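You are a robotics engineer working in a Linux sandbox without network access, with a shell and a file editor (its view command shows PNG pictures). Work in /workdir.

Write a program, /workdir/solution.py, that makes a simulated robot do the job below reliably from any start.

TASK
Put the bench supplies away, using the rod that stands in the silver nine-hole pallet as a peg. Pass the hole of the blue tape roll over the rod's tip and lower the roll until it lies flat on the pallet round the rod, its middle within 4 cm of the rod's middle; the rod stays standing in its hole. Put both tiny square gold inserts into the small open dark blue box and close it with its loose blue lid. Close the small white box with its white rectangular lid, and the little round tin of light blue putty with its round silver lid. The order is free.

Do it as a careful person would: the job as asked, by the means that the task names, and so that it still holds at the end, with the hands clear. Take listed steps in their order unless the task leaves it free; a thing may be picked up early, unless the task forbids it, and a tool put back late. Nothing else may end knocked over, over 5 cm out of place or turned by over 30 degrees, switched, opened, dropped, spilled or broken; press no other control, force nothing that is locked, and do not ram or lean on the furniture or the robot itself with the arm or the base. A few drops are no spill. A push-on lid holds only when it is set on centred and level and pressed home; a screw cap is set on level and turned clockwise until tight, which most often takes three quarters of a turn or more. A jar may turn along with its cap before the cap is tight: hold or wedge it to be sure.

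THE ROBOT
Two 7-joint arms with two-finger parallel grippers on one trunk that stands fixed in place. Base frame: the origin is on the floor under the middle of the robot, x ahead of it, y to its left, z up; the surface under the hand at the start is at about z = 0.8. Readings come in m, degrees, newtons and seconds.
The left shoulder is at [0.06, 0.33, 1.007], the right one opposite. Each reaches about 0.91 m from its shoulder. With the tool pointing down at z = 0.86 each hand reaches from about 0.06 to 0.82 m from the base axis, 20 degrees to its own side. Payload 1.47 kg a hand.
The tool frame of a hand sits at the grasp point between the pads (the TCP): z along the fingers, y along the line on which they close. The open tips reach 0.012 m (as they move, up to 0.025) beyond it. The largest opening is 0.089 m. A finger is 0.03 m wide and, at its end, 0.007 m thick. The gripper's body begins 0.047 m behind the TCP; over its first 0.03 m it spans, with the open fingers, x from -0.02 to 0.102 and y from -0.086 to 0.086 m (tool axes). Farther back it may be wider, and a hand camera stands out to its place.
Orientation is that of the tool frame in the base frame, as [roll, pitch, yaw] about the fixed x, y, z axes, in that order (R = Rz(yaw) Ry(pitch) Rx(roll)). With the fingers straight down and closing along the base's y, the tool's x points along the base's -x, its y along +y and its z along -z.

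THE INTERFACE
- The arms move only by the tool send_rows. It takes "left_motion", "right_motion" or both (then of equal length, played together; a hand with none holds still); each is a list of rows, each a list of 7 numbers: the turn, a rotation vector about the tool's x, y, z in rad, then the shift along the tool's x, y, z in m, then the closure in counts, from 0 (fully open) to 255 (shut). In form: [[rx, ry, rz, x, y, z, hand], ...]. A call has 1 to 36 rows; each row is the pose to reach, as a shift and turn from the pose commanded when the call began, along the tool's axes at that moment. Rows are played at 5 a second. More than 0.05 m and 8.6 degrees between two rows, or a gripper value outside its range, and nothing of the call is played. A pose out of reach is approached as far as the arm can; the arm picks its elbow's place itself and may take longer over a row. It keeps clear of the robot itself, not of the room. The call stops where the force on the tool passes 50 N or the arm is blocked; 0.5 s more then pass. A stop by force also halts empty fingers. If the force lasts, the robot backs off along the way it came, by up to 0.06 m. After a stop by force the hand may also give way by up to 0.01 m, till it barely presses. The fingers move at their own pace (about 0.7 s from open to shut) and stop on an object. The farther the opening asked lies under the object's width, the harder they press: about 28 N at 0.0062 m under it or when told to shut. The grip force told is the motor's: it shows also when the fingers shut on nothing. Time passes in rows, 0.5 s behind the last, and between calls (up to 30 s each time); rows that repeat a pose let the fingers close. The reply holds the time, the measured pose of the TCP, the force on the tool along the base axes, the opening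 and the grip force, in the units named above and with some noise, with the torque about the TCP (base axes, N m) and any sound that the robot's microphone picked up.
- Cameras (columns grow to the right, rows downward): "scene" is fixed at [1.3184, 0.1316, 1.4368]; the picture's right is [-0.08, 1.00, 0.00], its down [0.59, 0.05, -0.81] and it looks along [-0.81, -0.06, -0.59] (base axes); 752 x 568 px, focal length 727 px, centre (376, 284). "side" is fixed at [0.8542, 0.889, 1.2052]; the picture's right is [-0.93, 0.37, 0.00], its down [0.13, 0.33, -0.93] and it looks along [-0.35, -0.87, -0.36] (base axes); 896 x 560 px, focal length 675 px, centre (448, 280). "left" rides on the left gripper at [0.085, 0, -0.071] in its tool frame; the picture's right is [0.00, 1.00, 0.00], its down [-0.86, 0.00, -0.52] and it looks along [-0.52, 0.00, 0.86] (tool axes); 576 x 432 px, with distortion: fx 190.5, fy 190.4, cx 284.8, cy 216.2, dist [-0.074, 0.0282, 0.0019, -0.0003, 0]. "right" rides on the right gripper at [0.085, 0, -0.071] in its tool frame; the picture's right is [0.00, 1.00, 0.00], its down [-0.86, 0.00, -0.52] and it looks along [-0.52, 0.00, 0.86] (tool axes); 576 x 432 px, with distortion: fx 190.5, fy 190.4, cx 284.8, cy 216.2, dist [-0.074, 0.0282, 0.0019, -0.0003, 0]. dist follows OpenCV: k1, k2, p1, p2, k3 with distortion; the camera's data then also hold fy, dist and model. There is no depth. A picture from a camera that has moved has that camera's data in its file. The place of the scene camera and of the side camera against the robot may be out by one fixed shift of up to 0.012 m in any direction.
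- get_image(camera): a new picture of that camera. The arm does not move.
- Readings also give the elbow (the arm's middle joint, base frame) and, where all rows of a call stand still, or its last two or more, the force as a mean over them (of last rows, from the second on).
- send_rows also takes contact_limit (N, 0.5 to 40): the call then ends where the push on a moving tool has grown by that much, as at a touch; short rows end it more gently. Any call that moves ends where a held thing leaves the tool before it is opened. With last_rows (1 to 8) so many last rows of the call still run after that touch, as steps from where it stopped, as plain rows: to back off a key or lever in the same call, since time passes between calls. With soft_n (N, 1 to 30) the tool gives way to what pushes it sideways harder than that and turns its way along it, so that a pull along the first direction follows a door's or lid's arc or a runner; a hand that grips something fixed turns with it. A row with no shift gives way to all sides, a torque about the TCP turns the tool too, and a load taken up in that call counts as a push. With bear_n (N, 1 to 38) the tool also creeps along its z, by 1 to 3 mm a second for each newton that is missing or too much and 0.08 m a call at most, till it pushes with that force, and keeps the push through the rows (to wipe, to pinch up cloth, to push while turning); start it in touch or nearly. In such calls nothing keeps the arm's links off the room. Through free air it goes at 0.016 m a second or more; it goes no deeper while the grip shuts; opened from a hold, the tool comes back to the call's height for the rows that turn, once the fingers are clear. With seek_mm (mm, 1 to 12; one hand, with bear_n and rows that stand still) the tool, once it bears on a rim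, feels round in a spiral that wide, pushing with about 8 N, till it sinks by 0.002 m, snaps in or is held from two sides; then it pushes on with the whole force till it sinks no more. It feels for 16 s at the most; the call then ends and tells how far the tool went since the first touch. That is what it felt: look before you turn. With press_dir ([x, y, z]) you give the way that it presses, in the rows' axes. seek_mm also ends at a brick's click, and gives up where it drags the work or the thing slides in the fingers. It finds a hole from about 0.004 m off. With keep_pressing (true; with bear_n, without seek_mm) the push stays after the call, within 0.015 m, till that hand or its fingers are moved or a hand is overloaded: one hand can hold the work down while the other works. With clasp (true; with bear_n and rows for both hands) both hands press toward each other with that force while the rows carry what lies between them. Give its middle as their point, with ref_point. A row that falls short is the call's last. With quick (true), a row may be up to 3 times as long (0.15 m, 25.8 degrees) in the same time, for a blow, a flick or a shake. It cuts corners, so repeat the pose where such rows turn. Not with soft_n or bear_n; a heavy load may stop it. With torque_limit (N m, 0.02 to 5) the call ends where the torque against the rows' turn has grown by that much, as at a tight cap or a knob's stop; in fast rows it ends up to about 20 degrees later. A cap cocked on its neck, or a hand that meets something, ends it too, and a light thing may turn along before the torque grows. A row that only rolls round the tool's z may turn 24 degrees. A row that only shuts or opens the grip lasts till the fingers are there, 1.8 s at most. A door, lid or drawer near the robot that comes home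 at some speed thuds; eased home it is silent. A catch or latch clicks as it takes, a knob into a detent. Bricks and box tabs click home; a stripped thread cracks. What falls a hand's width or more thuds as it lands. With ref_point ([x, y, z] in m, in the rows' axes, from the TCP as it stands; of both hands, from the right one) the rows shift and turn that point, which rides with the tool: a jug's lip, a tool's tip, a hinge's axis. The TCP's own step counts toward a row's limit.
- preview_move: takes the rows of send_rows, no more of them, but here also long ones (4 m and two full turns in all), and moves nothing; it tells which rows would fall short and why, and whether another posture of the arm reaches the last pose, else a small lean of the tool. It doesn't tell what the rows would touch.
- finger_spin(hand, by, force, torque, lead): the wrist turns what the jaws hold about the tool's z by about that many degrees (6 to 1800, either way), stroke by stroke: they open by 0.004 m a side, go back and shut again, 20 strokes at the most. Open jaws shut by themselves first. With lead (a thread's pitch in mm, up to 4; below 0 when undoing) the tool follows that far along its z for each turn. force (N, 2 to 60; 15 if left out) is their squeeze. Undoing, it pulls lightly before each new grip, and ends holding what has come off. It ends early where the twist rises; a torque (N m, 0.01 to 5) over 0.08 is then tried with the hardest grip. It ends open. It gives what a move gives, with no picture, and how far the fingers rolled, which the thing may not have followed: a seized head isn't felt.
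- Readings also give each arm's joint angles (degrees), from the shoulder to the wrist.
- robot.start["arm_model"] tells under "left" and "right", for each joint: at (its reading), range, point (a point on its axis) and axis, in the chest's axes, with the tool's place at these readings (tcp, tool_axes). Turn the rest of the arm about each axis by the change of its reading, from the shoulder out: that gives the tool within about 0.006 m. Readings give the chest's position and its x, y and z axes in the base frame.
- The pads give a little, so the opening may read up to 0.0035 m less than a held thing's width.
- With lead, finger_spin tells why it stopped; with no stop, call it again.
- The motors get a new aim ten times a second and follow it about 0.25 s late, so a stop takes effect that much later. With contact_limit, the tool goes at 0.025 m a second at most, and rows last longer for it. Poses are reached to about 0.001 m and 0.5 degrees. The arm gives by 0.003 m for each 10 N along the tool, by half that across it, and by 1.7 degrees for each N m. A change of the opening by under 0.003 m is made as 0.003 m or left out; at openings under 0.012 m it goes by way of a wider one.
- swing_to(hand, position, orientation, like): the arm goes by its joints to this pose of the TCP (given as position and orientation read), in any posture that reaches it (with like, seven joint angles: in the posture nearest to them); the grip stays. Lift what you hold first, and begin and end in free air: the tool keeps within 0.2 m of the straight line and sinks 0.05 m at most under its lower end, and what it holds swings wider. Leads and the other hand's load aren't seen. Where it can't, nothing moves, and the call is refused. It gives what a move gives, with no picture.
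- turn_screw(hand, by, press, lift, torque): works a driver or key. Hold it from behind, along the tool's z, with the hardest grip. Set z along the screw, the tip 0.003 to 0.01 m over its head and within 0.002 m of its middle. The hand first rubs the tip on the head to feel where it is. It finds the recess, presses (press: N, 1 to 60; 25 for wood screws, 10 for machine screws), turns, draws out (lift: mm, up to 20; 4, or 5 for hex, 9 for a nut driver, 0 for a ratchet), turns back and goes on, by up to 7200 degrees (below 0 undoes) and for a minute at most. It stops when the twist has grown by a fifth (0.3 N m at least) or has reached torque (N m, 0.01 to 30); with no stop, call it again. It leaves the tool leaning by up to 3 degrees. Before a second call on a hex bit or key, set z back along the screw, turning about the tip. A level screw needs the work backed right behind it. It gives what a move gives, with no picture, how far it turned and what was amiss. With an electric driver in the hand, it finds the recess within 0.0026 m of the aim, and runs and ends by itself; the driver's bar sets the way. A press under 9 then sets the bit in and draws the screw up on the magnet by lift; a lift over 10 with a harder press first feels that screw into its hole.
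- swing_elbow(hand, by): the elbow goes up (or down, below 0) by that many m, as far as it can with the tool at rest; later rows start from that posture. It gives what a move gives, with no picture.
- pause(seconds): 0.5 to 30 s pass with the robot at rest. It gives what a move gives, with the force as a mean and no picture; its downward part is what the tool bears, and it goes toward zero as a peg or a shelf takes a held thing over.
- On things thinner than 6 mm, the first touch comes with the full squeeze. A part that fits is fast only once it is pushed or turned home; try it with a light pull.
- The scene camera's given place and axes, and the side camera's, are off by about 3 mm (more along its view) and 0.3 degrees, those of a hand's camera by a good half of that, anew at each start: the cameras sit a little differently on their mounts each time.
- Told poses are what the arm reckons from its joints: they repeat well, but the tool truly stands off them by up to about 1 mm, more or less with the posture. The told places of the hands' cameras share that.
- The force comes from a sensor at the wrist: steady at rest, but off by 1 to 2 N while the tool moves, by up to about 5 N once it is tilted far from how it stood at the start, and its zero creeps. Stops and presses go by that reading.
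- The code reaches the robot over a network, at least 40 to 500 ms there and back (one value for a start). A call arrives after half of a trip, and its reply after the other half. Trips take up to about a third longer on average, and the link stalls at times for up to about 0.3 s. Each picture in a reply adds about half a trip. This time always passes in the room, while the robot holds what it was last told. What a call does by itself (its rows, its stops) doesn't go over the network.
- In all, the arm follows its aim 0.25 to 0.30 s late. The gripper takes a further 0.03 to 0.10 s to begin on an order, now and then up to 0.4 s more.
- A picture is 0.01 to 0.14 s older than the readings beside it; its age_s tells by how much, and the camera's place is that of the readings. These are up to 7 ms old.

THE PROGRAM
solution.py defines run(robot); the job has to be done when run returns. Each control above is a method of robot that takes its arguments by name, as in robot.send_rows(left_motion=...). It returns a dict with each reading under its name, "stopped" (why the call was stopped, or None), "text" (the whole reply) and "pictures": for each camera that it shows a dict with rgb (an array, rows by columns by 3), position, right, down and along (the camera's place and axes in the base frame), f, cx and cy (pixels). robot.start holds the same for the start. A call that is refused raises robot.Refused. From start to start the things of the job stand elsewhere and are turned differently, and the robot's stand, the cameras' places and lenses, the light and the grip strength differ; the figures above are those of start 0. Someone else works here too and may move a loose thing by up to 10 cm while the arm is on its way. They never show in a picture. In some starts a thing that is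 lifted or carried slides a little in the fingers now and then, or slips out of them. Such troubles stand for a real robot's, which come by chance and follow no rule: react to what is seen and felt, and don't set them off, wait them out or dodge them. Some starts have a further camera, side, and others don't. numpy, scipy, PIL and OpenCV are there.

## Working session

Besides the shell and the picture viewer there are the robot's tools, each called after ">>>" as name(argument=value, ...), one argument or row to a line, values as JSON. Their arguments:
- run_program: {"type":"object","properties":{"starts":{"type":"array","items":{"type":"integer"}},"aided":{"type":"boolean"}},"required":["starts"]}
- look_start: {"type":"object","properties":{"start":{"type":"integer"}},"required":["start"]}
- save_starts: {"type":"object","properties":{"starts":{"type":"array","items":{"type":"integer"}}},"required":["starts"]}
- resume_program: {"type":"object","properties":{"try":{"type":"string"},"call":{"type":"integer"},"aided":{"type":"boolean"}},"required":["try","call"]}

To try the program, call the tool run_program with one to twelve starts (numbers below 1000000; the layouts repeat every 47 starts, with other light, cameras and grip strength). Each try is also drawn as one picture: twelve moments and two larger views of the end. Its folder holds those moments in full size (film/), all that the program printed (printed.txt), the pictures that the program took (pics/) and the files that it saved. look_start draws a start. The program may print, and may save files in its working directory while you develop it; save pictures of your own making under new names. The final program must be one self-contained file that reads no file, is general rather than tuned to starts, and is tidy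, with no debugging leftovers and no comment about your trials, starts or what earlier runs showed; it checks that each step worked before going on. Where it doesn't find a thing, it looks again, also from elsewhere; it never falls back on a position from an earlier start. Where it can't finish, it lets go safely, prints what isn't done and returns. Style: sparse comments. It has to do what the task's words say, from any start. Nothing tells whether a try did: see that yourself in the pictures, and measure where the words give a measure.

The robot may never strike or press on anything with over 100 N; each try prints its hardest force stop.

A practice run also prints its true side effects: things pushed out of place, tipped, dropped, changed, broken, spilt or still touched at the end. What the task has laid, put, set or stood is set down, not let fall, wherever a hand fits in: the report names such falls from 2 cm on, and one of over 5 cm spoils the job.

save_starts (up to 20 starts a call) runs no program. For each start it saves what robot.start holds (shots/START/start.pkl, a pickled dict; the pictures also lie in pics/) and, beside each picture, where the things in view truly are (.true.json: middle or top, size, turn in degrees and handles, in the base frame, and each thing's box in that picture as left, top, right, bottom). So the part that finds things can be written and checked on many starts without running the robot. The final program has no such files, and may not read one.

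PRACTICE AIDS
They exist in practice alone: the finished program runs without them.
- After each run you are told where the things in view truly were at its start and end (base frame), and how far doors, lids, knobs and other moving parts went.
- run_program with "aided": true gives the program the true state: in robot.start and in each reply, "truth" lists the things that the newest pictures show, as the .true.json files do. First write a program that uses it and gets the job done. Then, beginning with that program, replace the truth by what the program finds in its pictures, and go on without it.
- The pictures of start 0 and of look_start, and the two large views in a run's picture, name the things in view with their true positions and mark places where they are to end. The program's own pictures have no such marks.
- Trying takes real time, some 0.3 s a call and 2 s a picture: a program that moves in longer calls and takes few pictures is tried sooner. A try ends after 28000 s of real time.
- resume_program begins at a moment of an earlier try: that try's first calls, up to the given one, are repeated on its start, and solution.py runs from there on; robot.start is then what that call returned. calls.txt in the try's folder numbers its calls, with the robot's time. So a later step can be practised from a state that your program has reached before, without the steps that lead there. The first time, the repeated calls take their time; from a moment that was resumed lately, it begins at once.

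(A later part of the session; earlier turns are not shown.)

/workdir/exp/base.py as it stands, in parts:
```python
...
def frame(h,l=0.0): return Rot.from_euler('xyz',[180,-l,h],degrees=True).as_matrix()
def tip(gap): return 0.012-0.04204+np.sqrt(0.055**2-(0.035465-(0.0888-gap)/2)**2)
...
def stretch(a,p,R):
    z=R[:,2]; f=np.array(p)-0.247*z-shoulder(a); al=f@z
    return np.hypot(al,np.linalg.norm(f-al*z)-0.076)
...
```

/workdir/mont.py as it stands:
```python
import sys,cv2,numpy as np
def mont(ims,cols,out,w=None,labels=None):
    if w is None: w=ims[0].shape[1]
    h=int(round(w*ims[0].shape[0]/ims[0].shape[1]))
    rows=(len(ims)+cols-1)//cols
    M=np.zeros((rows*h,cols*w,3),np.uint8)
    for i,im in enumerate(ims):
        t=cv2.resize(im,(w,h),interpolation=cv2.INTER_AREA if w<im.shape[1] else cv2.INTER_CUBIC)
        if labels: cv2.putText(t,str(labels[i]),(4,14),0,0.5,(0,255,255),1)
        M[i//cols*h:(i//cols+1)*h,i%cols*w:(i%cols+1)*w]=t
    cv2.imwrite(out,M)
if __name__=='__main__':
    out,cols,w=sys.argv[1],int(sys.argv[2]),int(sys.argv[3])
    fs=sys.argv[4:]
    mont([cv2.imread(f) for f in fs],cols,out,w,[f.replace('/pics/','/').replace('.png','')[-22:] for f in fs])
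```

>>> run_program(
  starts=[1,2,5,9,11,15,17,18,26,30],
  aided=true,
)

```text
start 1: the program ran to its end; ended at 94 s after 60 calls; force stops 0; side effects: none; picture: runs/007_start1/film.png
truly, at the start (base frame, m): masking tape middle [0.679, 0.055, 0.812], turned -129.0 degrees; aluminium rod pallet middle [0.432, -0.284, 0.833], turned -155.0 degrees; square carbide insert middle [0.732, 0.274, 0.802], turned -29.0 degrees; insert box middle [0.496, 0.148, 0.823], turned 17.0 degrees; square carbide insert middle [0.547, 0.108, 0.802], turned 123.0 degrees; label box middle [0.675, 0.173, 0.822], turned -107.0 degrees; putty tin middle [0.511, -0.079, 0.806], turned 80.0 degrees; carbide rod blank middle [0.448, -0.23, 0.894], turned -155.0 degrees; label box lid middle [0.42, 0.166, 0.806], turned 180.0 degrees; insert box lid middle [0.42, 0.296, 0.806], turned 180.0 degrees; putty tin lid middle [0.42, 0.036, 0.803], turned 180.0 degrees; felt oiling block middle [0.44, 0.45, 0.812], turned -165.0 degrees; ruby tipped master pin middle [0.43, -0.43, 0.852], turned 180.0 degrees
truly, at the end (base frame, m): masking tape middle [0.679, 0.055, 0.812], turned -129.0 degrees; aluminium rod pallet middle [0.432, -0.284, 0.833], turned -155.0 degrees; square carbide insert middle [0.732, 0.274, 0.802], turned -29.0 degrees; insert box middle [0.496, 0.148, 0.823], turned 17.0 degrees; square carbide insert middle [0.547, 0.108, 0.802], turned 123.0 degrees; label box middle [0.675, 0.173, 0.822], turned -107.0 degrees; putty tin middle [0.511, -0.079, 0.806], turned 80.0 degrees; carbide rod blank middle [0.448, -0.23, 0.894], turned -155.0 degrees; ruby tipped master pin middle [0.43, -0.43, 0.852], turned 180.0 degrees; insert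 box lid middle [0.42, 0.296, 0.806], turned 180.0 degrees; master pin stand middle [0.43, -0.43, 0.82], turned 180.0 degrees; felt oiling block middle [0.44, 0.45, 0.812], turned -165.0 degrees; label box lid middle [0.42, 0.166, 0.806], turned 180.0 degrees; machine hatch door middle [0.44, -0.596, 1.366], slid to 0.0 (shut 0.0, open 0.37); putty tin lid middle [0.42, 0.036, 0.803], turned 180.0 degrees; measuring spindle middle [0.4, -0.77, 1.124], turned to 0.0 degrees (shut 0.0, open 360.0)
truly, parts that move: machine hatch door slides from 0 (shut) to 370 (open) mm: 0 at the start, 0 to 0 on the way, 0 at the end; chuck jaw slides from 0 (shut) to 3 (open) mm: -0 at the start, -0 to -0 on the way, -0 at the end; measuring spindle turns from 0 (shut) to 360 (open) degrees: 0 at the start, 0 to 0 on the way, 0 at the end; demagnetiser lid turns from 0 (shut) to 105 (open) degrees: -0 at the start, -0 to -0 on the way, -0 at the end

start 2: the program ran to its end; ended at 83 s after 56 calls; force stops 0; side effects: none; picture: runs/007_start2/film.png
truly, at the start (base frame, m): masking tape middle [0.757, 0.09, 0.812], turned 16.0 degrees; aluminium rod pallet middle [0.766, -0.182, 0.833], turned -173.0 degrees; square carbide insert middle [0.77, 0.235, 0.802], turned 97.0 degrees; insert box middle [0.634, 0.088, 0.823], turned -67.0 degrees; square carbide insert middle [0.674, -0.035, 0.802], turned 23.0 degrees; label box middle [0.603, -0.038, 0.822], turned -149.0 degrees; putty tin middle [0.58, -0.228, 0.806], turned -163.0 degrees; insert box lid middle [0.47, 0.26, 0.806], turned 180.0 degrees; label box lid middle [0.47, 0.13, 0.806], turned 180.0 degrees; putty tin lid middle [0.47, 0.0, 0.803], turned 180.0 degrees; felt oiling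 block middle [0.49, 0.45, 0.812], turned -165.0 degrees; ruby tipped master pin middle [0.48, -0.43, 0.852], turned 180.0 degrees; master pin stand middle [0.48, -0.43, 0.82], turned 180.0 degrees
truly, at the end (base frame, m): masking tape middle [0.757, 0.09, 0.812], turned 16.0 degrees; aluminium rod pallet middle [0.766, -0.182, 0.833], turned -173.0 degrees; square carbide insert middle [0.77, 0.235, 0.802], turned 97.0 degrees; insert box middle [0.634, 0.088, 0.823], turned -67.0 degrees; square carbide insert middle [0.674, -0.035, 0.802], turned 23.0 degrees; label box middle [0.603, -0.038, 0.822], turned -149.0 degrees; putty tin middle [0.58, -0.228, 0.806], turned -163.0 degrees; ruby tipped master pin middle [0.48, -0.43, 0.852], turned 180.0 degrees; insert box lid middle [0.47, 0.26, 0.806], turned 180.0 degrees; master pin stand middle [0.48, -0.43, 0.82], turned 180.0 degrees; felt oiling block middle [0.49, 0.45, 0.812], turned -165.0 degrees; label box lid middle [0.47, 0.13, 0.806], turned 180.0 degrees; rubber stamp middle [0.5, 0.6, 0.839], turned -100.0 degrees; machine hatch door middle [0.49, -0.596, 1.366], slid to 0.0 (shut 0.0, open 0.37); putty tin lid middle [0.47, 0.0, 0.803], turned 180.0 degrees; bench brush middle [0.717, 0.547, 0.822], turned -160.0 degrees
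truly, parts that move: machine hatch door slides from 0 (shut) to 370 (open) mm: 0 at the start, 0 to 0 on the way, 0 at the end

start 5: the program ran to its end; ended at 67 s after 58 calls; force stops 0; side effects: none; picture: runs/007_start5/film.png
truly, at the start (base frame, m): masking tape middle [0.753, -0.134, 0.812], turned 111.0 degrees; aluminium rod pallet middle [0.567, -0.152, 0.833], turned 15.0 degrees; square carbide insert middle [0.58, 0.188, 0.802], turned 74.0 degrees; insert box middle [0.516, 0.192, 0.823], turned -9.0 degrees; square carbide insert middle [0.568, 0.225, 0.802], turned -24.0 degrees; label box middle [0.696, 0.297, 0.822], turned 170.0 degrees; putty tin middle [0.513, 0.016, 0.806], turned -168.0 degrees; felt oiling block middle [0.44, 0.45, 0.812], turned -165.0 degrees; machine hatch door middle [0.44, -0.595, 1.366], slid to 0.0 (shut 0.0, open 0.37); rubber stamp middle [0.45, 0.6, 0.839], turned -100.0 degrees; insert box lid middle [0.42, 0.331, 0.806], turned -180.0 degrees; bench brush middle [0.667, 0.547, 0.822], turned -160.0 degrees; ruby tipped master pin middle [0.43, -0.43, 0.852], turned -180.0 degrees; label box lid middle [0.42, 0.201, 0.806], turned -180.0 degrees; master pin stand middle [0.43, -0.43, 0.82], turned -180.0 degrees; ink pad lid middle [0.465, 0.727, 0.803], turned to 180.0 degrees (shut 0.0, open 180.0)
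truly, at the end (base frame, m): masking tape middle [0.753, -0.134, 0.812], turned 111.0 degrees; aluminium rod pallet middle [0.567, -0.152, 0.833], turned 15.0 degrees; square carbide insert middle [0.58, 0.188, 0.802], turned 74.0 degrees; insert box middle [0.516, 0.192, 0.823], turned -9.0 degrees; square carbide insert middle [0.568, 0.225, 0.802], turned -24.0 degrees; label box middle [0.696, 0.297, 0.822], turned 170.0 degrees; putty tin middle [0.513, 0.016, 0.806], turned -168.0 degrees; ruby tipped master pin middle [0.43, -0.43, 0.852], turned -180.0 degrees; insert box lid middle [0.42, 0.331, 0.806], turned -180.0 degrees; carbide rod blank middle [0.542, -0.202, 0.894], turned 15.0 degrees; master pin stand middle [0.43, -0.43, 0.82], turned -180.0 degrees; felt oiling block middle [0.44, 0.45, 0.812], turned -165.0 degrees; label box lid middle [0.42, 0.201, 0.806], turned -180.0 degrees; rubber stamp middle [0.45, 0.6, 0.839], turned -100.0 degrees; putty tin lid middle [0.42, 0.071, 0.803], turned 180.0 degrees; machine hatch door middle [0.44, -0.595, 1.366], slid to 0.0 (shut 0.0, open 0.37)
truly, parts that move: machine hatch door slides from 0 (shut) to 370 (open) mm: 0 at the start, 0 to 0 on the way, 0 at the end; ink pad lid turns from 0 (shut) to 180 (open) degrees: 180 at the start, 180 to 180 on the way, 180 at the end; demagnetiser lid turns from 0 (shut) to 105 (open) degrees: -0 at the start, -0 to -0 on the way, -0 at the end; station power selector turns from 0 (shut) to 60 (open) degrees: 60 at the start, 60 to 60 on the way, 60 at the end

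start 9: the program ran to its end; ended at 75 s after 54 calls; force stops 0; side effects: none; picture: runs/007_start9/film.png
truly, at the start (base frame, m): masking tape middle [0.606, 0.184, 0.812], turned -138.0 degrees; aluminium rod pallet middle [0.526, -0.051, 0.833], turned -2.0 degrees; square carbide insert middle [0.762, 0.318, 0.802], turned -97.0 degrees; insert box middle [0.615, 0.322, 0.823], turned 97.0 degrees; square carbide insert middle [0.497, 0.15, 0.802], turned 38.0 degrees; label box middle [0.397, 0.03, 0.822], turned 129.0 degrees; putty tin middle [0.383, -0.067, 0.806], turned -122.0 degrees; carbide rod blank middle [0.487, -0.091, 0.894], turned -2.0 degrees; insert box lid middle [0.37, 0.375, 0.806], turned 180.0 degrees; felt oiling block middle [0.39, 0.45, 0.812], turned -165.0 degrees; label box lid middle [0.37, 0.245, 0.806], turned 180.0 degrees; putty tin lid middle [0.37, 0.115, 0.803], turned 180.0 degrees; bench brush middle [0.617, 0.547, 0.822], turned -160.0 degrees; rubber stamp middle [0.4, 0.6, 0.839], turned -100.0 degrees
truly, at the end (base frame, m): masking tape middle [0.606, 0.184, 0.812], turned -138.0 degrees; aluminium rod pallet middle [0.526, -0.051, 0.833], turned -2.0 degrees; square carbide insert middle [0.762, 0.318, 0.802], turned -97.0 degrees; insert box middle [0.615, 0.322, 0.823], turned 97.0 degrees; square carbide insert middle [0.497, 0.15, 0.802], turned 38.0 degrees; label box middle [0.397, 0.03, 0.822], turned 129.0 degrees; putty tin middle [0.383, -0.067, 0.806], turned -122.0 degrees; ruby tipped master pin middle [0.38, -0.43, 0.852], turned 180.0 degrees; insert box lid middle [0.37, 0.375, 0.806], turned 180.0 degrees; master pin stand middle [0.38, -0.43, 0.82], turned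 180.0 degrees; label box lid middle [0.37, 0.245, 0.806], turned 180.0 degrees; felt oiling block middle [0.39, 0.45, 0.812], turned -165.0 degrees; carbide rod blank middle [0.487, -0.091, 0.894], turned -2.0 degrees; putty tin lid middle [0.37, 0.115, 0.803], turned 180.0 degrees; rubber stamp middle [0.4, 0.6, 0.839], turned -100.0 degrees; bench brush middle [0.617, 0.547, 0.822], turned -160.0 degrees
truly, parts that move: demagnetiser lid turns from 0 (shut) to 105 (open) degrees: -0 at the start, -0 to -0 on the way, -0 at the end; machine hatch door slides from 0 (shut) to 370 (open) mm: 0 at the start, 0 to 0 on the way, 0 at the end; station power selector turns from 0 (shut) to 60 (open) degrees: 60 at the start, 60 to 60 on the way, 60 at the end; chuck jaw slides from 0 (shut) to 3 (open) mm: -0 at the start, -0 to -0 on the way, -0 at the end

start 11: the program ran to its end; ended at 97 s after 60 calls; force stops 0; side effects: none; picture: runs/007_start11/film.png
truly, at the start (base frame, m): masking tape middle [0.698, -0.109, 0.812], turned 33.0 degrees; aluminium rod pallet middle [0.741, -0.311, 0.833], turned -85.0 degrees; square carbide insert middle [0.797, 0.299, 0.802], turned -17.0 degrees; insert box middle [0.695, 0.134, 0.823], turned -80.0 degrees; square carbide insert middle [0.712, 0.201, 0.802], turned -146.0 degrees; label box middle [0.538, 0.133, 0.822], turned -19.0 degrees; putty tin middle [0.472, -0.068, 0.806], turned 50.0 degrees; putty tin lid middle [0.42, -0.088, 0.803], turned 180.0 degrees; insert box lid middle [0.42, 0.172, 0.806], turned 180.0 degrees; label box lid middle [0.42, 0.042, 0.806], turned 180.0 degrees; ruby tipped master pin middle [0.43, -0.38, 0.852], turned 180.0 degrees; master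 pin stand middle [0.43, -0.38, 0.82], turned 180.0 degrees; carbide rod blank middle [0.696, -0.278, 0.894], turned -85.0 degrees
truly, at the end (base frame, m): masking tape middle [0.698, -0.109, 0.812], turned 33.0 degrees; aluminium rod pallet middle [0.741, -0.311, 0.833], turned -85.0 degrees; square carbide insert middle [0.797, 0.299, 0.802], turned -17.0 degrees; insert box middle [0.695, 0.134, 0.823], turned -80.0 degrees; square carbide insert middle [0.712, 0.201, 0.802], turned -146.0 degrees; label box middle [0.538, 0.133, 0.822], turned -19.0 degrees; putty tin middle [0.472, -0.068, 0.806], turned 50.0 degrees; ruby tipped master pin middle [0.43, -0.38, 0.852], turned 180.0 degrees; master pin stand middle [0.43, -0.38, 0.82], turned 180.0 degrees; insert box lid middle [0.42, 0.172, 0.806], turned 180.0 degrees; felt oiling block middle [0.44, 0.5, 0.812], turned -165.0 degrees; machine hatch door middle [0.44, -0.546, 1.366], slid to 0.0 (shut 0.0, open 0.37); putty tin lid middle [0.42, -0.088, 0.803], turned 180.0 degrees; carbide rod blank middle [0.696, -0.278, 0.894], turned -85.0 degrees; measuring spindle middle [0.4, -0.72, 1.124], turned to 0.0 degrees (shut 0.0, open 360.0); label box lid middle [0.42, 0.042, 0.806], turned 180.0 degrees
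truly, parts that move: machine hatch door slides from 0 (shut) to 370 (open) mm: 0 at the start, 0 to 0 on the way, 0 at the end; measuring spindle turns from 0 (shut) to 360 (open) degrees: 0 at the start, 0 to 0 on the way, 0 at the end; spare key turns from 0 (shut) to 360 (open) degrees: 0 at the start, 0 to 0 on the way, 0 at the end; log-in key turns from 0 (shut) to 90 (open) degrees: 90 at the start, 90 to 90 on the way, 90 at the end; measure start button slides from 0 (shut) to 3 (open) mm: -0 at the start, -0 to -0 on the way, -0 at the end; machine emergency stop slides from 0 (shut) to 6 (open) mm: 0 at the start, 0 to 0 on the way, 0 at the end; station power selector turns from 0 (shut) to 60 (open) degrees: 60 at the start, 60 to 60 on the way, 60 at the end

start 15: the program ran to its end; ended at 91 s after 62 calls; force stops 0; side effects: none; picture: runs/007_start15/film.png
truly, at the start (base frame, m): masking tape middle [0.601, -0.106, 0.812], turned 87.0 degrees; aluminium rod pallet middle [0.748, -0.395, 0.833], turned -61.0 degrees; square carbide insert middle [0.797, 0.112, 0.802], turned -3.0 degrees; insert box middle [0.665, 0.22, 0.823], turned 119.0 degrees; square carbide insert middle [0.736, 0.225, 0.802], turned -90.0 degrees; label box middle [0.51, 0.029, 0.822], turned 38.0 degrees; putty tin middle [0.484, -0.199, 0.806], turned 112.0 degrees; insert box lid middle [0.42, 0.129, 0.806], turned 180.0 degrees; putty tin lid middle [0.42, -0.131, 0.803], turned 180.0 degrees; label box lid middle [0.42, -0.001, 0.806], turned 180.0 degrees; felt oiling block middle [0.44, 0.45, 0.812], turned -165.0 degrees; ruby tipped master pin middle [0.43, -0.43, 0.852], turned 180.0 degrees
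truly, at the end (base frame, m): masking tape middle [0.667, -0.049, 0.812], turned 86.0 degrees; aluminium rod pallet middle [0.748, -0.395, 0.833], turned -61.0 degrees; square carbide insert middle [0.797, 0.112, 0.802], turned -3.0 degrees; insert box middle [0.665, 0.22, 0.823], turned 119.0 degrees; square carbide insert middle [0.736, 0.225, 0.802], turned -90.0 degrees; label box middle [0.51, 0.029, 0.822], turned 38.0 degrees; putty tin middle [0.484, -0.199, 0.806], turned 112.0 degrees; ruby tipped master pin middle [0.43, -0.43, 0.852], turned 180.0 degrees; master pin stand middle [0.43, -0.43, 0.82], turned 180.0 degrees; insert box lid middle [0.42, 0.129, 0.806], turned 180.0 degrees; putty tin lid middle [0.42, -0.131, 0.803], turned 180.0 degrees; carbide rod blank middle [0.693, -0.383, 0.894], turned -61.0 degrees; machine hatch door middle [0.44, -0.596, 1.366], slid to 0.0 (shut 0.0, open 0.37); bench brush middle [0.667, 0.547, 0.822], turned -160.0 degrees; label box lid middle [0.42, -0.001, 0.806], turned 180.0 degrees; measuring spindle middle [0.4, -0.77, 1.124], turned to 0.0 degrees (shut 0.0, open 360.0)
truly, parts that move: machine hatch door slides from 0 (shut) to 370 (open) mm: 0 at the start, 0 to 0 on the way, 0 at the end; chuck jaw slides from 0 (shut) to 3 (open) mm: -0 at the start, -0 to -0 on the way, -0 at the end; spare key turns from 0 (shut) to 360 (open) degrees: 0 at the start, 0 to 0 on the way, 0 at the end; log-in key turns from 0 (shut) to 90 (open) degrees: 90 at the start, 90 to 90 on the way, 90 at the end; measure start button slides from 0 (shut) to 3 (open) mm: -0 at the start, -0 to -0 on the way, -0 at the end; machine emergency stop slides from 0 (shut) to 6 (open) mm: 0 at the start, 0 to 0 on the way,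 0 at the end; demagnetiser lid turns from 0 (shut) to 105 (open) degrees: -0 at the start, -0 to -0 on the way, -0 at the end; measuring spindle turns from 0 (shut) to 360 (open) degrees: 0 at the start, 0 to 0 on the way, 0 at the end

start 17: the program ran to its end; ended at 89 s after 58 calls; force stops 0; side effects: none; picture: runs/007_start17/film.png
truly, at the start (base frame, m): masking tape middle [0.669, -0.014, 0.812], turned -70.0 degrees; aluminium rod pallet middle [0.694, -0.184, 0.833], turned 0.0 degrees; square carbide insert middle [0.663, 0.117, 0.802], turned 38.0 degrees; insert box middle [0.746, 0.126, 0.823], turned -96.0 degrees; square carbide insert middle [0.834, 0.166, 0.802], turned 56.0 degrees; label box middle [0.596, 0.097, 0.822], turned 107.0 degrees; putty tin middle [0.796, 0.006, 0.806], turned -92.0 degrees; insert box lid middle [0.47, 0.238, 0.806], turned 180.0 degrees; label box lid middle [0.47, 0.108, 0.806], turned 180.0 degrees; felt oiling block middle [0.49, 0.4, 0.812], turned -165.0 degrees; putty tin lid middle [0.47, -0.022, 0.803], turned 180.0 degrees; carbide rod blank middle [0.657, -0.226, 0.894], turned 0.0 degrees; rubber stamp middle [0.5, 0.55, 0.839], turned -100.0 degrees; ruby tipped master pin middle [0.48, -0.48, 0.852], turned 180.0 degrees
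truly, at the end (base frame, m): masking tape middle [0.669, -0.014, 0.812], turned -70.0 degrees; aluminium rod pallet middle [0.694, -0.184, 0.833], turned 0.0 degrees; square carbide insert middle [0.663, 0.117, 0.802], turned 38.0 degrees; insert box middle [0.746, 0.126, 0.823], turned -96.0 degrees; square carbide insert middle [0.834, 0.166, 0.802], turned 56.0 degrees; label box middle [0.596, 0.097, 0.822], turned 107.0 degrees; putty tin middle [0.796, 0.006, 0.806], turned -92.0 degrees; ruby tipped master pin middle [0.48, -0.48, 0.852], turned 180.0 degrees; felt oiling block middle [0.49, 0.4, 0.812], turned -165.0 degrees; insert box lid middle [0.47, 0.238, 0.806], turned 180.0 degrees; master pin stand middle [0.48, -0.48, 0.82], turned 180.0 degrees; carbide rod blank middle [0.657, -0.226, 0.894], turned 0.0 degrees; label box lid middle [0.47, 0.108, 0.806], turned 180.0 degrees; putty tin lid middle [0.47, -0.022, 0.803], turned 180.0 degrees; machine hatch door middle [0.49, -0.646, 1.366], slid to 0.0 (shut 0.0, open 0.37)
truly, parts that move: machine hatch door slides from 0 (shut) to 370 (open) mm: 0 at the start, 0 to 0 on the way, 0 at the end; station power selector turns from 0 (shut) to 60 (open) degrees: 60 at the start, 60 to 60 on the way, 60 at the end; reset button slides from 0 (shut) to 4 (open) mm: -0 at the start, -0 to -0 on the way, -0 at the end

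start 18: the program ran to its end; ended at 83 s after 60 calls; force stops 0; side effects: none; picture: runs/007_start18/film.png
truly, at the start (base frame, m): masking tape middle [0.732, -0.001, 0.812], turned -107.0 degrees; aluminium rod pallet middle [0.611, -0.303, 0.833], turned 150.0 degrees; square carbide insert middle [0.485, 0.231, 0.802], turned 103.0 degrees; insert box middle [0.553, 0.156, 0.823], turned -179.0 degrees; square carbide insert middle [0.572, 0.102, 0.802], turned -17.0 degrees; label box middle [0.619, -0.094, 0.822], turned 121.0 degrees; putty tin middle [0.613, 0.051, 0.806], turned 26.0 degrees; putty tin lid middle [0.42, -0.166, 0.803], turned 180.0 degrees; insert box lid middle [0.42, 0.094, 0.806], turned 180.0 degrees; label box lid middle [0.42, -0.036, 0.806], turned 180.0 degrees; carbide rod blank middle [0.664, -0.285, 0.894], turned 150.0 degrees; felt oiling block middle [0.44, 0.4, 0.812], turned -165.0 degrees; ruby tipped master pin middle [0.43, -0.48, 0.852], turned 180.0 degrees; master pin stand middle [0.43, -0.48, 0.82], turned 180.0 degrees; rubber stamp middle [0.45, 0.55, 0.839], turned -100.0 degrees; bench brush middle [0.667, 0.497, 0.822], turned -160.0 degrees
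truly, at the end (base frame, m): masking tape middle [0.732, -0.001, 0.812], turned -107.0 degrees; aluminium rod pallet middle [0.611, -0.303, 0.833], turned 150.0 degrees; square carbide insert middle [0.485, 0.231, 0.802], turned 103.0 degrees; insert box middle [0.553, 0.156, 0.823], turned -179.0 degrees; square carbide insert middle [0.572, 0.102, 0.802], turned -17.0 degrees; label box middle [0.619, -0.094, 0.822], turned 121.0 degrees; putty tin middle [0.613, 0.051, 0.806], turned 26.0 degrees; ruby tipped master pin middle [0.43, -0.48, 0.852], turned 180.0 degrees; felt oiling block middle [0.44, 0.4, 0.812], turned -165.0 degrees; master pin stand middle [0.43, -0.48, 0.82], turned 180.0 degrees; putty tin lid middle [0.42, -0.166, 0.803], turned 180.0 degrees; carbide rod blank middle [0.664, -0.285, 0.894], turned 150.0 degrees; insert box lid middle [0.42, 0.094, 0.806], turned 180.0 degrees; bench brush middle [0.667, 0.497, 0.822], turned -160.0 degrees; label box lid middle [0.42, -0.036, 0.806], turned 180.0 degrees; machine hatch door middle [0.44, -0.646, 1.366], slid to 0.0 (shut 0.0, open 0.37)
truly, parts that move: machine hatch door slides from 0 (shut) to 370 (open) mm: 0 at the start, 0 to 0 on the way, 0 at the end

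start 26: the program ran to its end; ended at 77 s after 62 calls; force stops 0; side effects: none; picture: runs/007_start26/film.png
truly, at the start (base frame, m): masking tape middle [0.683, -0.227, 0.812], turned -56.0 degrees; aluminium rod pallet middle [0.401, -0.32, 0.833], turned -136.0 degrees; square carbide insert middle [0.633, 0.276, 0.802], turned 2.0 degrees; insert box middle [0.506, 0.245, 0.823], turned -164.0 degrees; square carbide insert middle [0.514, 0.075, 0.802], turned 83.0 degrees; label box middle [0.567, -0.041, 0.822], turned 178.0 degrees; putty tin middle [0.356, -0.089, 0.806], turned 167.0 degrees; insert box lid middle [0.37, 0.225, 0.806], turned 180.0 degrees; label box lid middle [0.37, 0.095, 0.806], turned 180.0 degrees; ruby tipped master pin middle [0.38, -0.48, 0.852], turned 180.0 degrees; machine hatch door middle [0.39, -0.646, 1.366], slid to 0.0 (shut 0.0, open 0.37); master pin stand middle [0.38, -0.48, 0.82], turned 180.0 degrees; felt oiling block middle [0.39, 0.4, 0.812], turned -165.0 degrees; measuring spindle middle [0.35, -0.82, 1.124], turned to 0.0 degrees (shut 0.0, open 360.0); carbide rod blank middle [0.398, -0.264, 0.894], turned -136.0 degrees; putty tin lid middle [0.37, -0.035, 0.803], turned 180.0 degrees
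truly, at the end (base frame, m): masking tape middle [0.683, -0.227, 0.812], turned -56.0 degrees; aluminium rod pallet middle [0.401, -0.32, 0.833], turned -136.0 degrees; square carbide insert middle [0.633, 0.276, 0.802], turned 2.0 degrees; insert box middle [0.506, 0.245, 0.823], turned -164.0 degrees; square carbide insert middle [0.514, 0.075, 0.802], turned 83.0 degrees; label box middle [0.567, -0.041, 0.822], turned 178.0 degrees; putty tin middle [0.356, -0.089, 0.806], turned 167.0 degrees; carbide rod blank middle [0.398, -0.264, 0.894], turned -136.0 degrees; felt oiling block middle [0.39, 0.4, 0.812], turned -165.0 degrees; ruby tipped master pin middle [0.38, -0.48, 0.852], turned 180.0 degrees; insert box lid middle [0.37, 0.225, 0.806], turned 180.0 degrees; master pin stand middle [0.38, -0.48, 0.82], turned 180.0 degrees; rubber stamp middle [0.4, 0.55, 0.839], turned -100.0 degrees; label box lid middle [0.37, 0.095, 0.806], turned 180.0 degrees; bench brush middle [0.617, 0.497, 0.822], turned -160.0 degrees; putty tin lid middle [0.37, -0.035, 0.803], turned 180.0 degrees
truly, parts that move: machine hatch door slides from 0 (shut) to 370 (open) mm: 0 at the start, 0 to 0 on the way, 0 at the end; measuring spindle turns from 0 (shut) to 360 (open) degrees: 0 at the start, 0 to 0 on the way, 0 at the end; demagnetiser lid turns from 0 (shut) to 105 (open) degrees: -0 at the start, -0 to -0 on the way, -0 at the end; ink pad lid turns from 0 (shut) to 180 (open) degrees: 180 at the start, 180 to 180 on the way, 180 at the end

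start 30: the program ran to its end; ended at 94 s after 62 calls; force stops 0; side effects: none; picture: runs/007_start30/film.png
truly, at the start (base frame, m): masking tape middle [0.556, -0.511, 0.812], turned 134.0 degrees; aluminium rod pallet middle [0.258, -0.651, 0.833], turned -161.0 degrees; square carbide insert middle [0.641, -0.453, 0.802], turned -134.0 degrees; insert box middle [0.572, -0.313, 0.823], turned -2.0 degrees; square carbide insert middle [0.754, -0.478, 0.802], turned 47.0 degrees; label box middle [0.6, -0.177, 0.822], turned 1.0 degrees; putty tin middle [0.375, -0.448, 0.806], turned -51.0 degrees; carbide rod blank middle [0.279, -0.599, 0.894], turned -161.0 degrees; putty tin lid middle [0.339, -0.325, 0.803], turned 135.0 degrees; insert box lid middle [0.523, -0.141, 0.806], turned 135.0 degrees; label box lid middle [0.431, -0.233, 0.806], turned 135.0 degrees; felt oiling block middle [0.629, -0.064, 0.812], turned 150.0 degrees; steel setting block middle [0.629, -0.618, 0.811], turned 135.0 degrees
truly, at the end (base frame, m): masking tape middle [0.556, -0.511, 0.812], turned 134.0 degrees; aluminium rod pallet middle [0.258, -0.651, 0.833], turned -161.0 degrees; square carbide insert middle [0.641, -0.453, 0.802], turned -134.0 degrees; insert box middle [0.572, -0.313, 0.823], turned -2.0 degrees; square carbide insert middle [0.754, -0.478, 0.802], turned 47.0 degrees; label box middle [0.6, -0.177, 0.822], turned 1.0 degrees; putty tin middle [0.375, -0.448, 0.806], turned -51.0 degrees; putty tin lid middle [0.339, -0.325, 0.803], turned 135.0 degrees; label box lid middle [0.431, -0.233, 0.806], turned 135.0 degrees; carbide rod blank middle [0.279, -0.599, 0.894], turned -161.0 degrees; insert box lid middle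 [0.523, -0.141, 0.806], turned 135.0 degrees
truly, parts that move: station power selector turns from 0 (shut) to 60 (open) degrees: 60 at the start, 60 to 60 on the way, 60 at the end; reset button slides from 0 (shut) to 4 (open) mm: -0 at the start, -0 to -0 on the way, -0 at the end; station emergency stop slides from 0 (shut) to 6 (open) mm: 0 at the start, 0 to 0 on the way, 0 at the end; demagnetiser lid turns from 0 (shut) to 105 (open) degrees: -0 at the start, -0 to -0 on the way, -0 at the end; ink pad lid turns from 0 (shut) to 180 (open) degrees: 180 at the start, 180 to 180 on the way, 180 at the end
```

```bash
cd /workdir; python3 - <<'E'
import pickle,glob
from mont import mont
ims=[];lb=[]
for k,d in enumerate(sorted(glob.glob('runs/00[67]_*'))[:12]):
    L=[x for x in pickle.load(open(d+'/log.pkl','rb')) if x[0]=='survey']
    tag,c,r=L[k%6]
    ims.append(r['pictures'][c]['rgb'][:370,:,::-1].copy());lb.append(d+c)
mont(ims,3,'v/a.png',576,lb)
E
```

```text
(no output)
```

View /workdir/v/a.png

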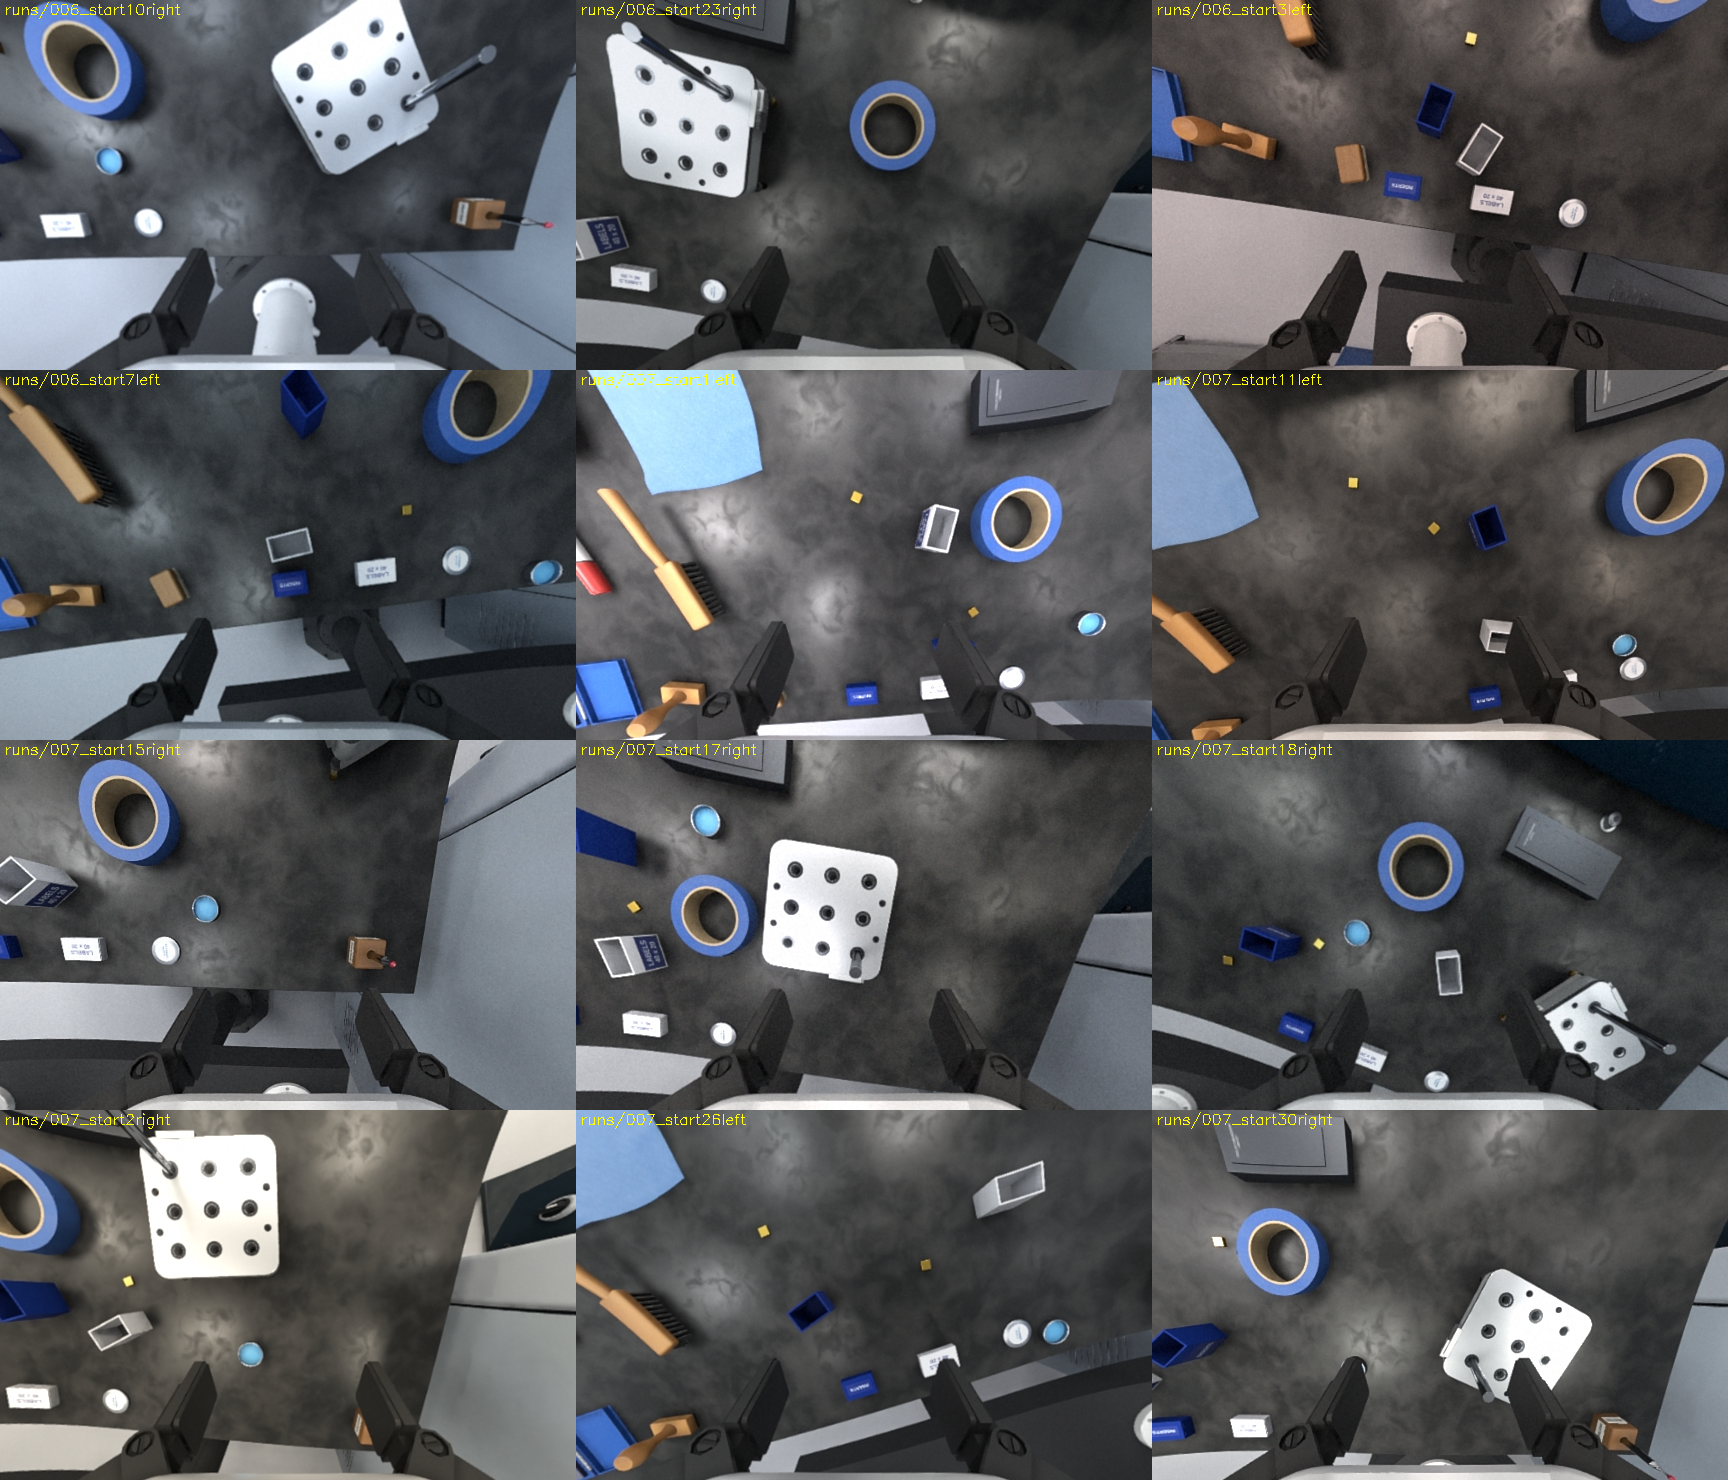

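```bash
cd /workdir
cat > data.py <<'E'
import pickle,glob,json,numpy as np
NAMES={'masking tape':'tape','aluminium rod pallet':'pallet','square carbide insert':'insert','insert box':'blue box','label box':'white box','putty tin':'tin','putty tin lid':'tin lid','insert box lid':'blue lid','label box lid':'white lid','carbide rod blank':'rod'}
def runs(pat='runs/00[67]_*'):
    for d in sorted(glob.glob(pat)):
        yield d,pickle.load(open(d+'/log.pkl','rb'))
def truth(entries):
    T={}
    for tag,c,r in entries:
        for t in r['truth']:
            n=NAMES.get(t['name'],t['name'])
            if n=='insert':
                if not any(np.linalg.norm(np.subtract(t['centre'],u['centre']))<0.004 for u in T.get(n,[])): T.setdefault(n,[]).append(t)
            else: T[n]=[t]
    return T
E
cat > stats.py <<'E'
from data import *
import cv2
from collections import defaultdict
def proj(p,X):
    c=(np.asarray(X)-p['position'])@np.array([p['right'],p['down'],p['along']]).T
    x,y=c[...,0]/c[...,2],c[...,1]/c[...,2]; r2=x*x+y*y
    k=p.get('dist',np.zeros(5)); s=1+k[0]*r2+k[1]*r2*r2
    return np.stack([p['f']*x*s+p['cx'],p['f']*y*s+p['cy']],-1)
S=defaultdict(list)
for d,L in runs():
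    for tag,c,r in L:
        if c is None: continue
        p=r['pictures'][c]; im=cv2.GaussianBlur(p['rgb'].astype(np.float32),(0,0),0.7)
        px=im[:240 if c in('left','right') else None][::4,::4].reshape(-1,3); l=px.mean(1)
        g=px[(np.ptp(px,axis=1)<0.3*l)&(l>25)&(l<140)]; w=np.median(g/g.mean(1,keepdims=True),0); lv=np.median(g.mean(1))
        S['~wb'].append([lv,*w,0])
        for t in r['truth']:
            n=NAMES.get(t['name'],t['name'])
            if 'yaw' not in t: continue
            a=np.radians(t['yaw']); ux=np.array([np.cos(a),np.sin(a),0])
            X=np.array([*t['centre'][:2],t['foot_top_z'][1]])
            if n=='tape': X=X+0.048*ux
            if n in('blue lid','white lid','tin lid'): X=X+0.012*ux
            if n=='pallet': X=X+0.02*ux
            if n=='tin': X[2]-=0.003
            if c in('left','right'):
              u,v=proj(p,X)
              if 60<u<500 and 20<v<240:
                q=im[int(round(v)),int(round(u))]/w; m=q.max()+10
                S[n].append([q.max(),q.mean()/lv,(q[0]-q[1])/m,(q[2]-q[1])/m,q.min()/lv])
np.set_printoptions(precision=2,suppress=True,linewidth=200)
print('max lum r-g b-g min ; pct 2,10,50,90,98')
for n,l in sorted(S.items()):
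    if len(l)>8: print(n,len(l),*np.percentile(l,[2,10,50,90,98],axis=0).T)
E
python3 stats.py
```

```text
max lum r-g b-g min ; pct 2,10,50,90,98
blue box 61 [16.19 18.96 37.23 50.4  60.36] [0.09 0.12 0.25 0.38 0.4 ] [-0.17 -0.15 -0.1  -0.04 -0.02] [0.48 0.52 0.59 0.62 0.63] [0.   0.02 0.06 0.1  0.18]
blue lid 49 [103.79 118.92 142.11 170.1  190.95] [0.91 0.97 1.15 1.34 1.44] [-0.18 -0.17 -0.16 -0.14 -0.13] [0.54 0.55 0.57 0.59 0.59] [0.3  0.38 0.5  0.59 0.63]
felt oiling block 24 [144.25 153.49 173.57 204.47 229.85] [1.87 1.91 2.02 2.24 2.33] [0.19 0.19 0.21 0.23 0.24] [-0.23 -0.23 -0.21 -0.18 -0.18] [1.38 1.41 1.45 1.55 1.65]
insert 165 [ 94.6  115.07 212.49 254.61 270.43] [0.97 1.26 2.42 3.34 3.89] [-0.05 -0.01  0.15  0.18  0.18] [-0.46 -0.46 -0.44 -0.07  0.01] [0.41 0.59 1.23 3.09 3.74]
pallet 44 [163.66 178.97 233.9  256.77 270.8 ] [2.19 2.69 3.19 4.12 4.37] [-0.03 -0.03 -0.01  0.01  0.03] [-0.07 -0.    0.02  0.04  0.06] [2.15 2.63 3.11 4.04 4.33]
rod 18 [ 91.69 106.26 141.94 259.2  261.17] [1.24 1.53 1.91 3.36 3.73] [-0.03 -0.03 -0.02  0.02  0.04] [-0.03 -0.02  0.04  0.05  0.06] [1.19 1.47 1.87 3.31 3.62]
steel setting block 38 [ 80.42  90.06 109.13 129.52 150.15] [1.18 1.35 1.5  1.81 2.19] [-0.04 -0.04 -0.02 -0.01 -0.  ] [0.04 0.04 0.06 0.07 0.07] [1.14 1.29 1.43 1.73 2.13]
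tape 81 [135.42 156.83 186.12 222.63 242.68] [1.24 1.59 1.97 2.19 2.59] [-0.18 -0.17 -0.15 -0.13 -0.11] [0.28 0.3  0.34 0.38 0.39] [0.73 1.02 1.35 1.57 1.84]
tin 74 [195.83 209.07 232.81 252.96 257.65] [2.16 2.39 2.67 2.83 3.  ] [-0.34 -0.31 -0.3  -0.28 -0.28] [0.02 0.11 0.19 0.21 0.22] [1.36 1.52 1.75 1.94 2.07]
tin lid 73 [195.16 205.53 243.88 258.42 261.88] [2.86 3.1  3.53 3.88 4.18] [-0.04 -0.03 -0.01  0.02  0.04] [-0.06 -0.02  0.02  0.05  0.06] [2.85 3.05 3.44 3.78 4.08]
white box 81 [ 47.87  66.62  94.05 125.67 144.46] [0.78 1.02 1.41 1.69 1.95] [-0.03 -0.03 -0.02 -0.01 -0.  ] [0.02 0.03 0.04 0.05 0.06] [0.74 0.99 1.38 1.64 1.91]
white lid 66 [204.42 220.47 249.15 261.86 271.77] [3.05 3.25 3.57 3.92 4.16] [-0.03 -0.02 -0.    0.03  0.06] [-0.06 -0.03  0.01  0.04  0.06] [3.   3.17 3.51 3.85 4.11]
~wb 252 [52.67 58.07 68.04 79.54 89.64] [0.92 0.94 1.   1.06 1.07] [0.98 0.99 1.   1.01 1.02] [0.92 0.94 1.   1.07 1.07] [0. 0. 0. 0. 0.]
```

```bash
cd /workdir; cat > zoom.py <<'E'
from data import *
import cv2
from mont import mont
exec(open('stats.py').read().split('S=default')[0])
ims=[]
R=list(runs())
for n in ('putty tin lid','putty tin','insert box','label box'):
    k=0
    for d,L in R:
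        for tag,c,r in L:
            if tag==n and k<6 and r[c+'_position'][2]<0.95:
                t=[t for t in r['truth'] if t['name']==n]
                if not t: continue
                p=r['pictures'][c]; u=proj(p,t[0]['centre']); s=70 if 'tin' in n else 100
                ims.append(cv2.resize(cv2.getRectSubPix(p['rgb'][:,:,::-1].copy(),(s,s),(int(u[0])+.5,int(u[1])+.5)),(280,280),interpolation=cv2.INTER_CUBIC));k+=1
    while k<6: ims.append(ims[0]*0);k+=1
L=pickle.load(open('runs/004_start0/log.pkl','rb'))
for i in (36,38,39,20,21,29):
    im=L[i][2]['pictures']['left']['rgb'][:,:,::-1]; s=45 if i>30 else 60
    ims.append(cv2.resize(im[255-s:255+s,285-s:285+s],(280,280),interpolation=cv2.INTER_CUBIC))
mont(ims,6,'v/a.png')
E
python3 zoom.py
```

```text
(no output)
```

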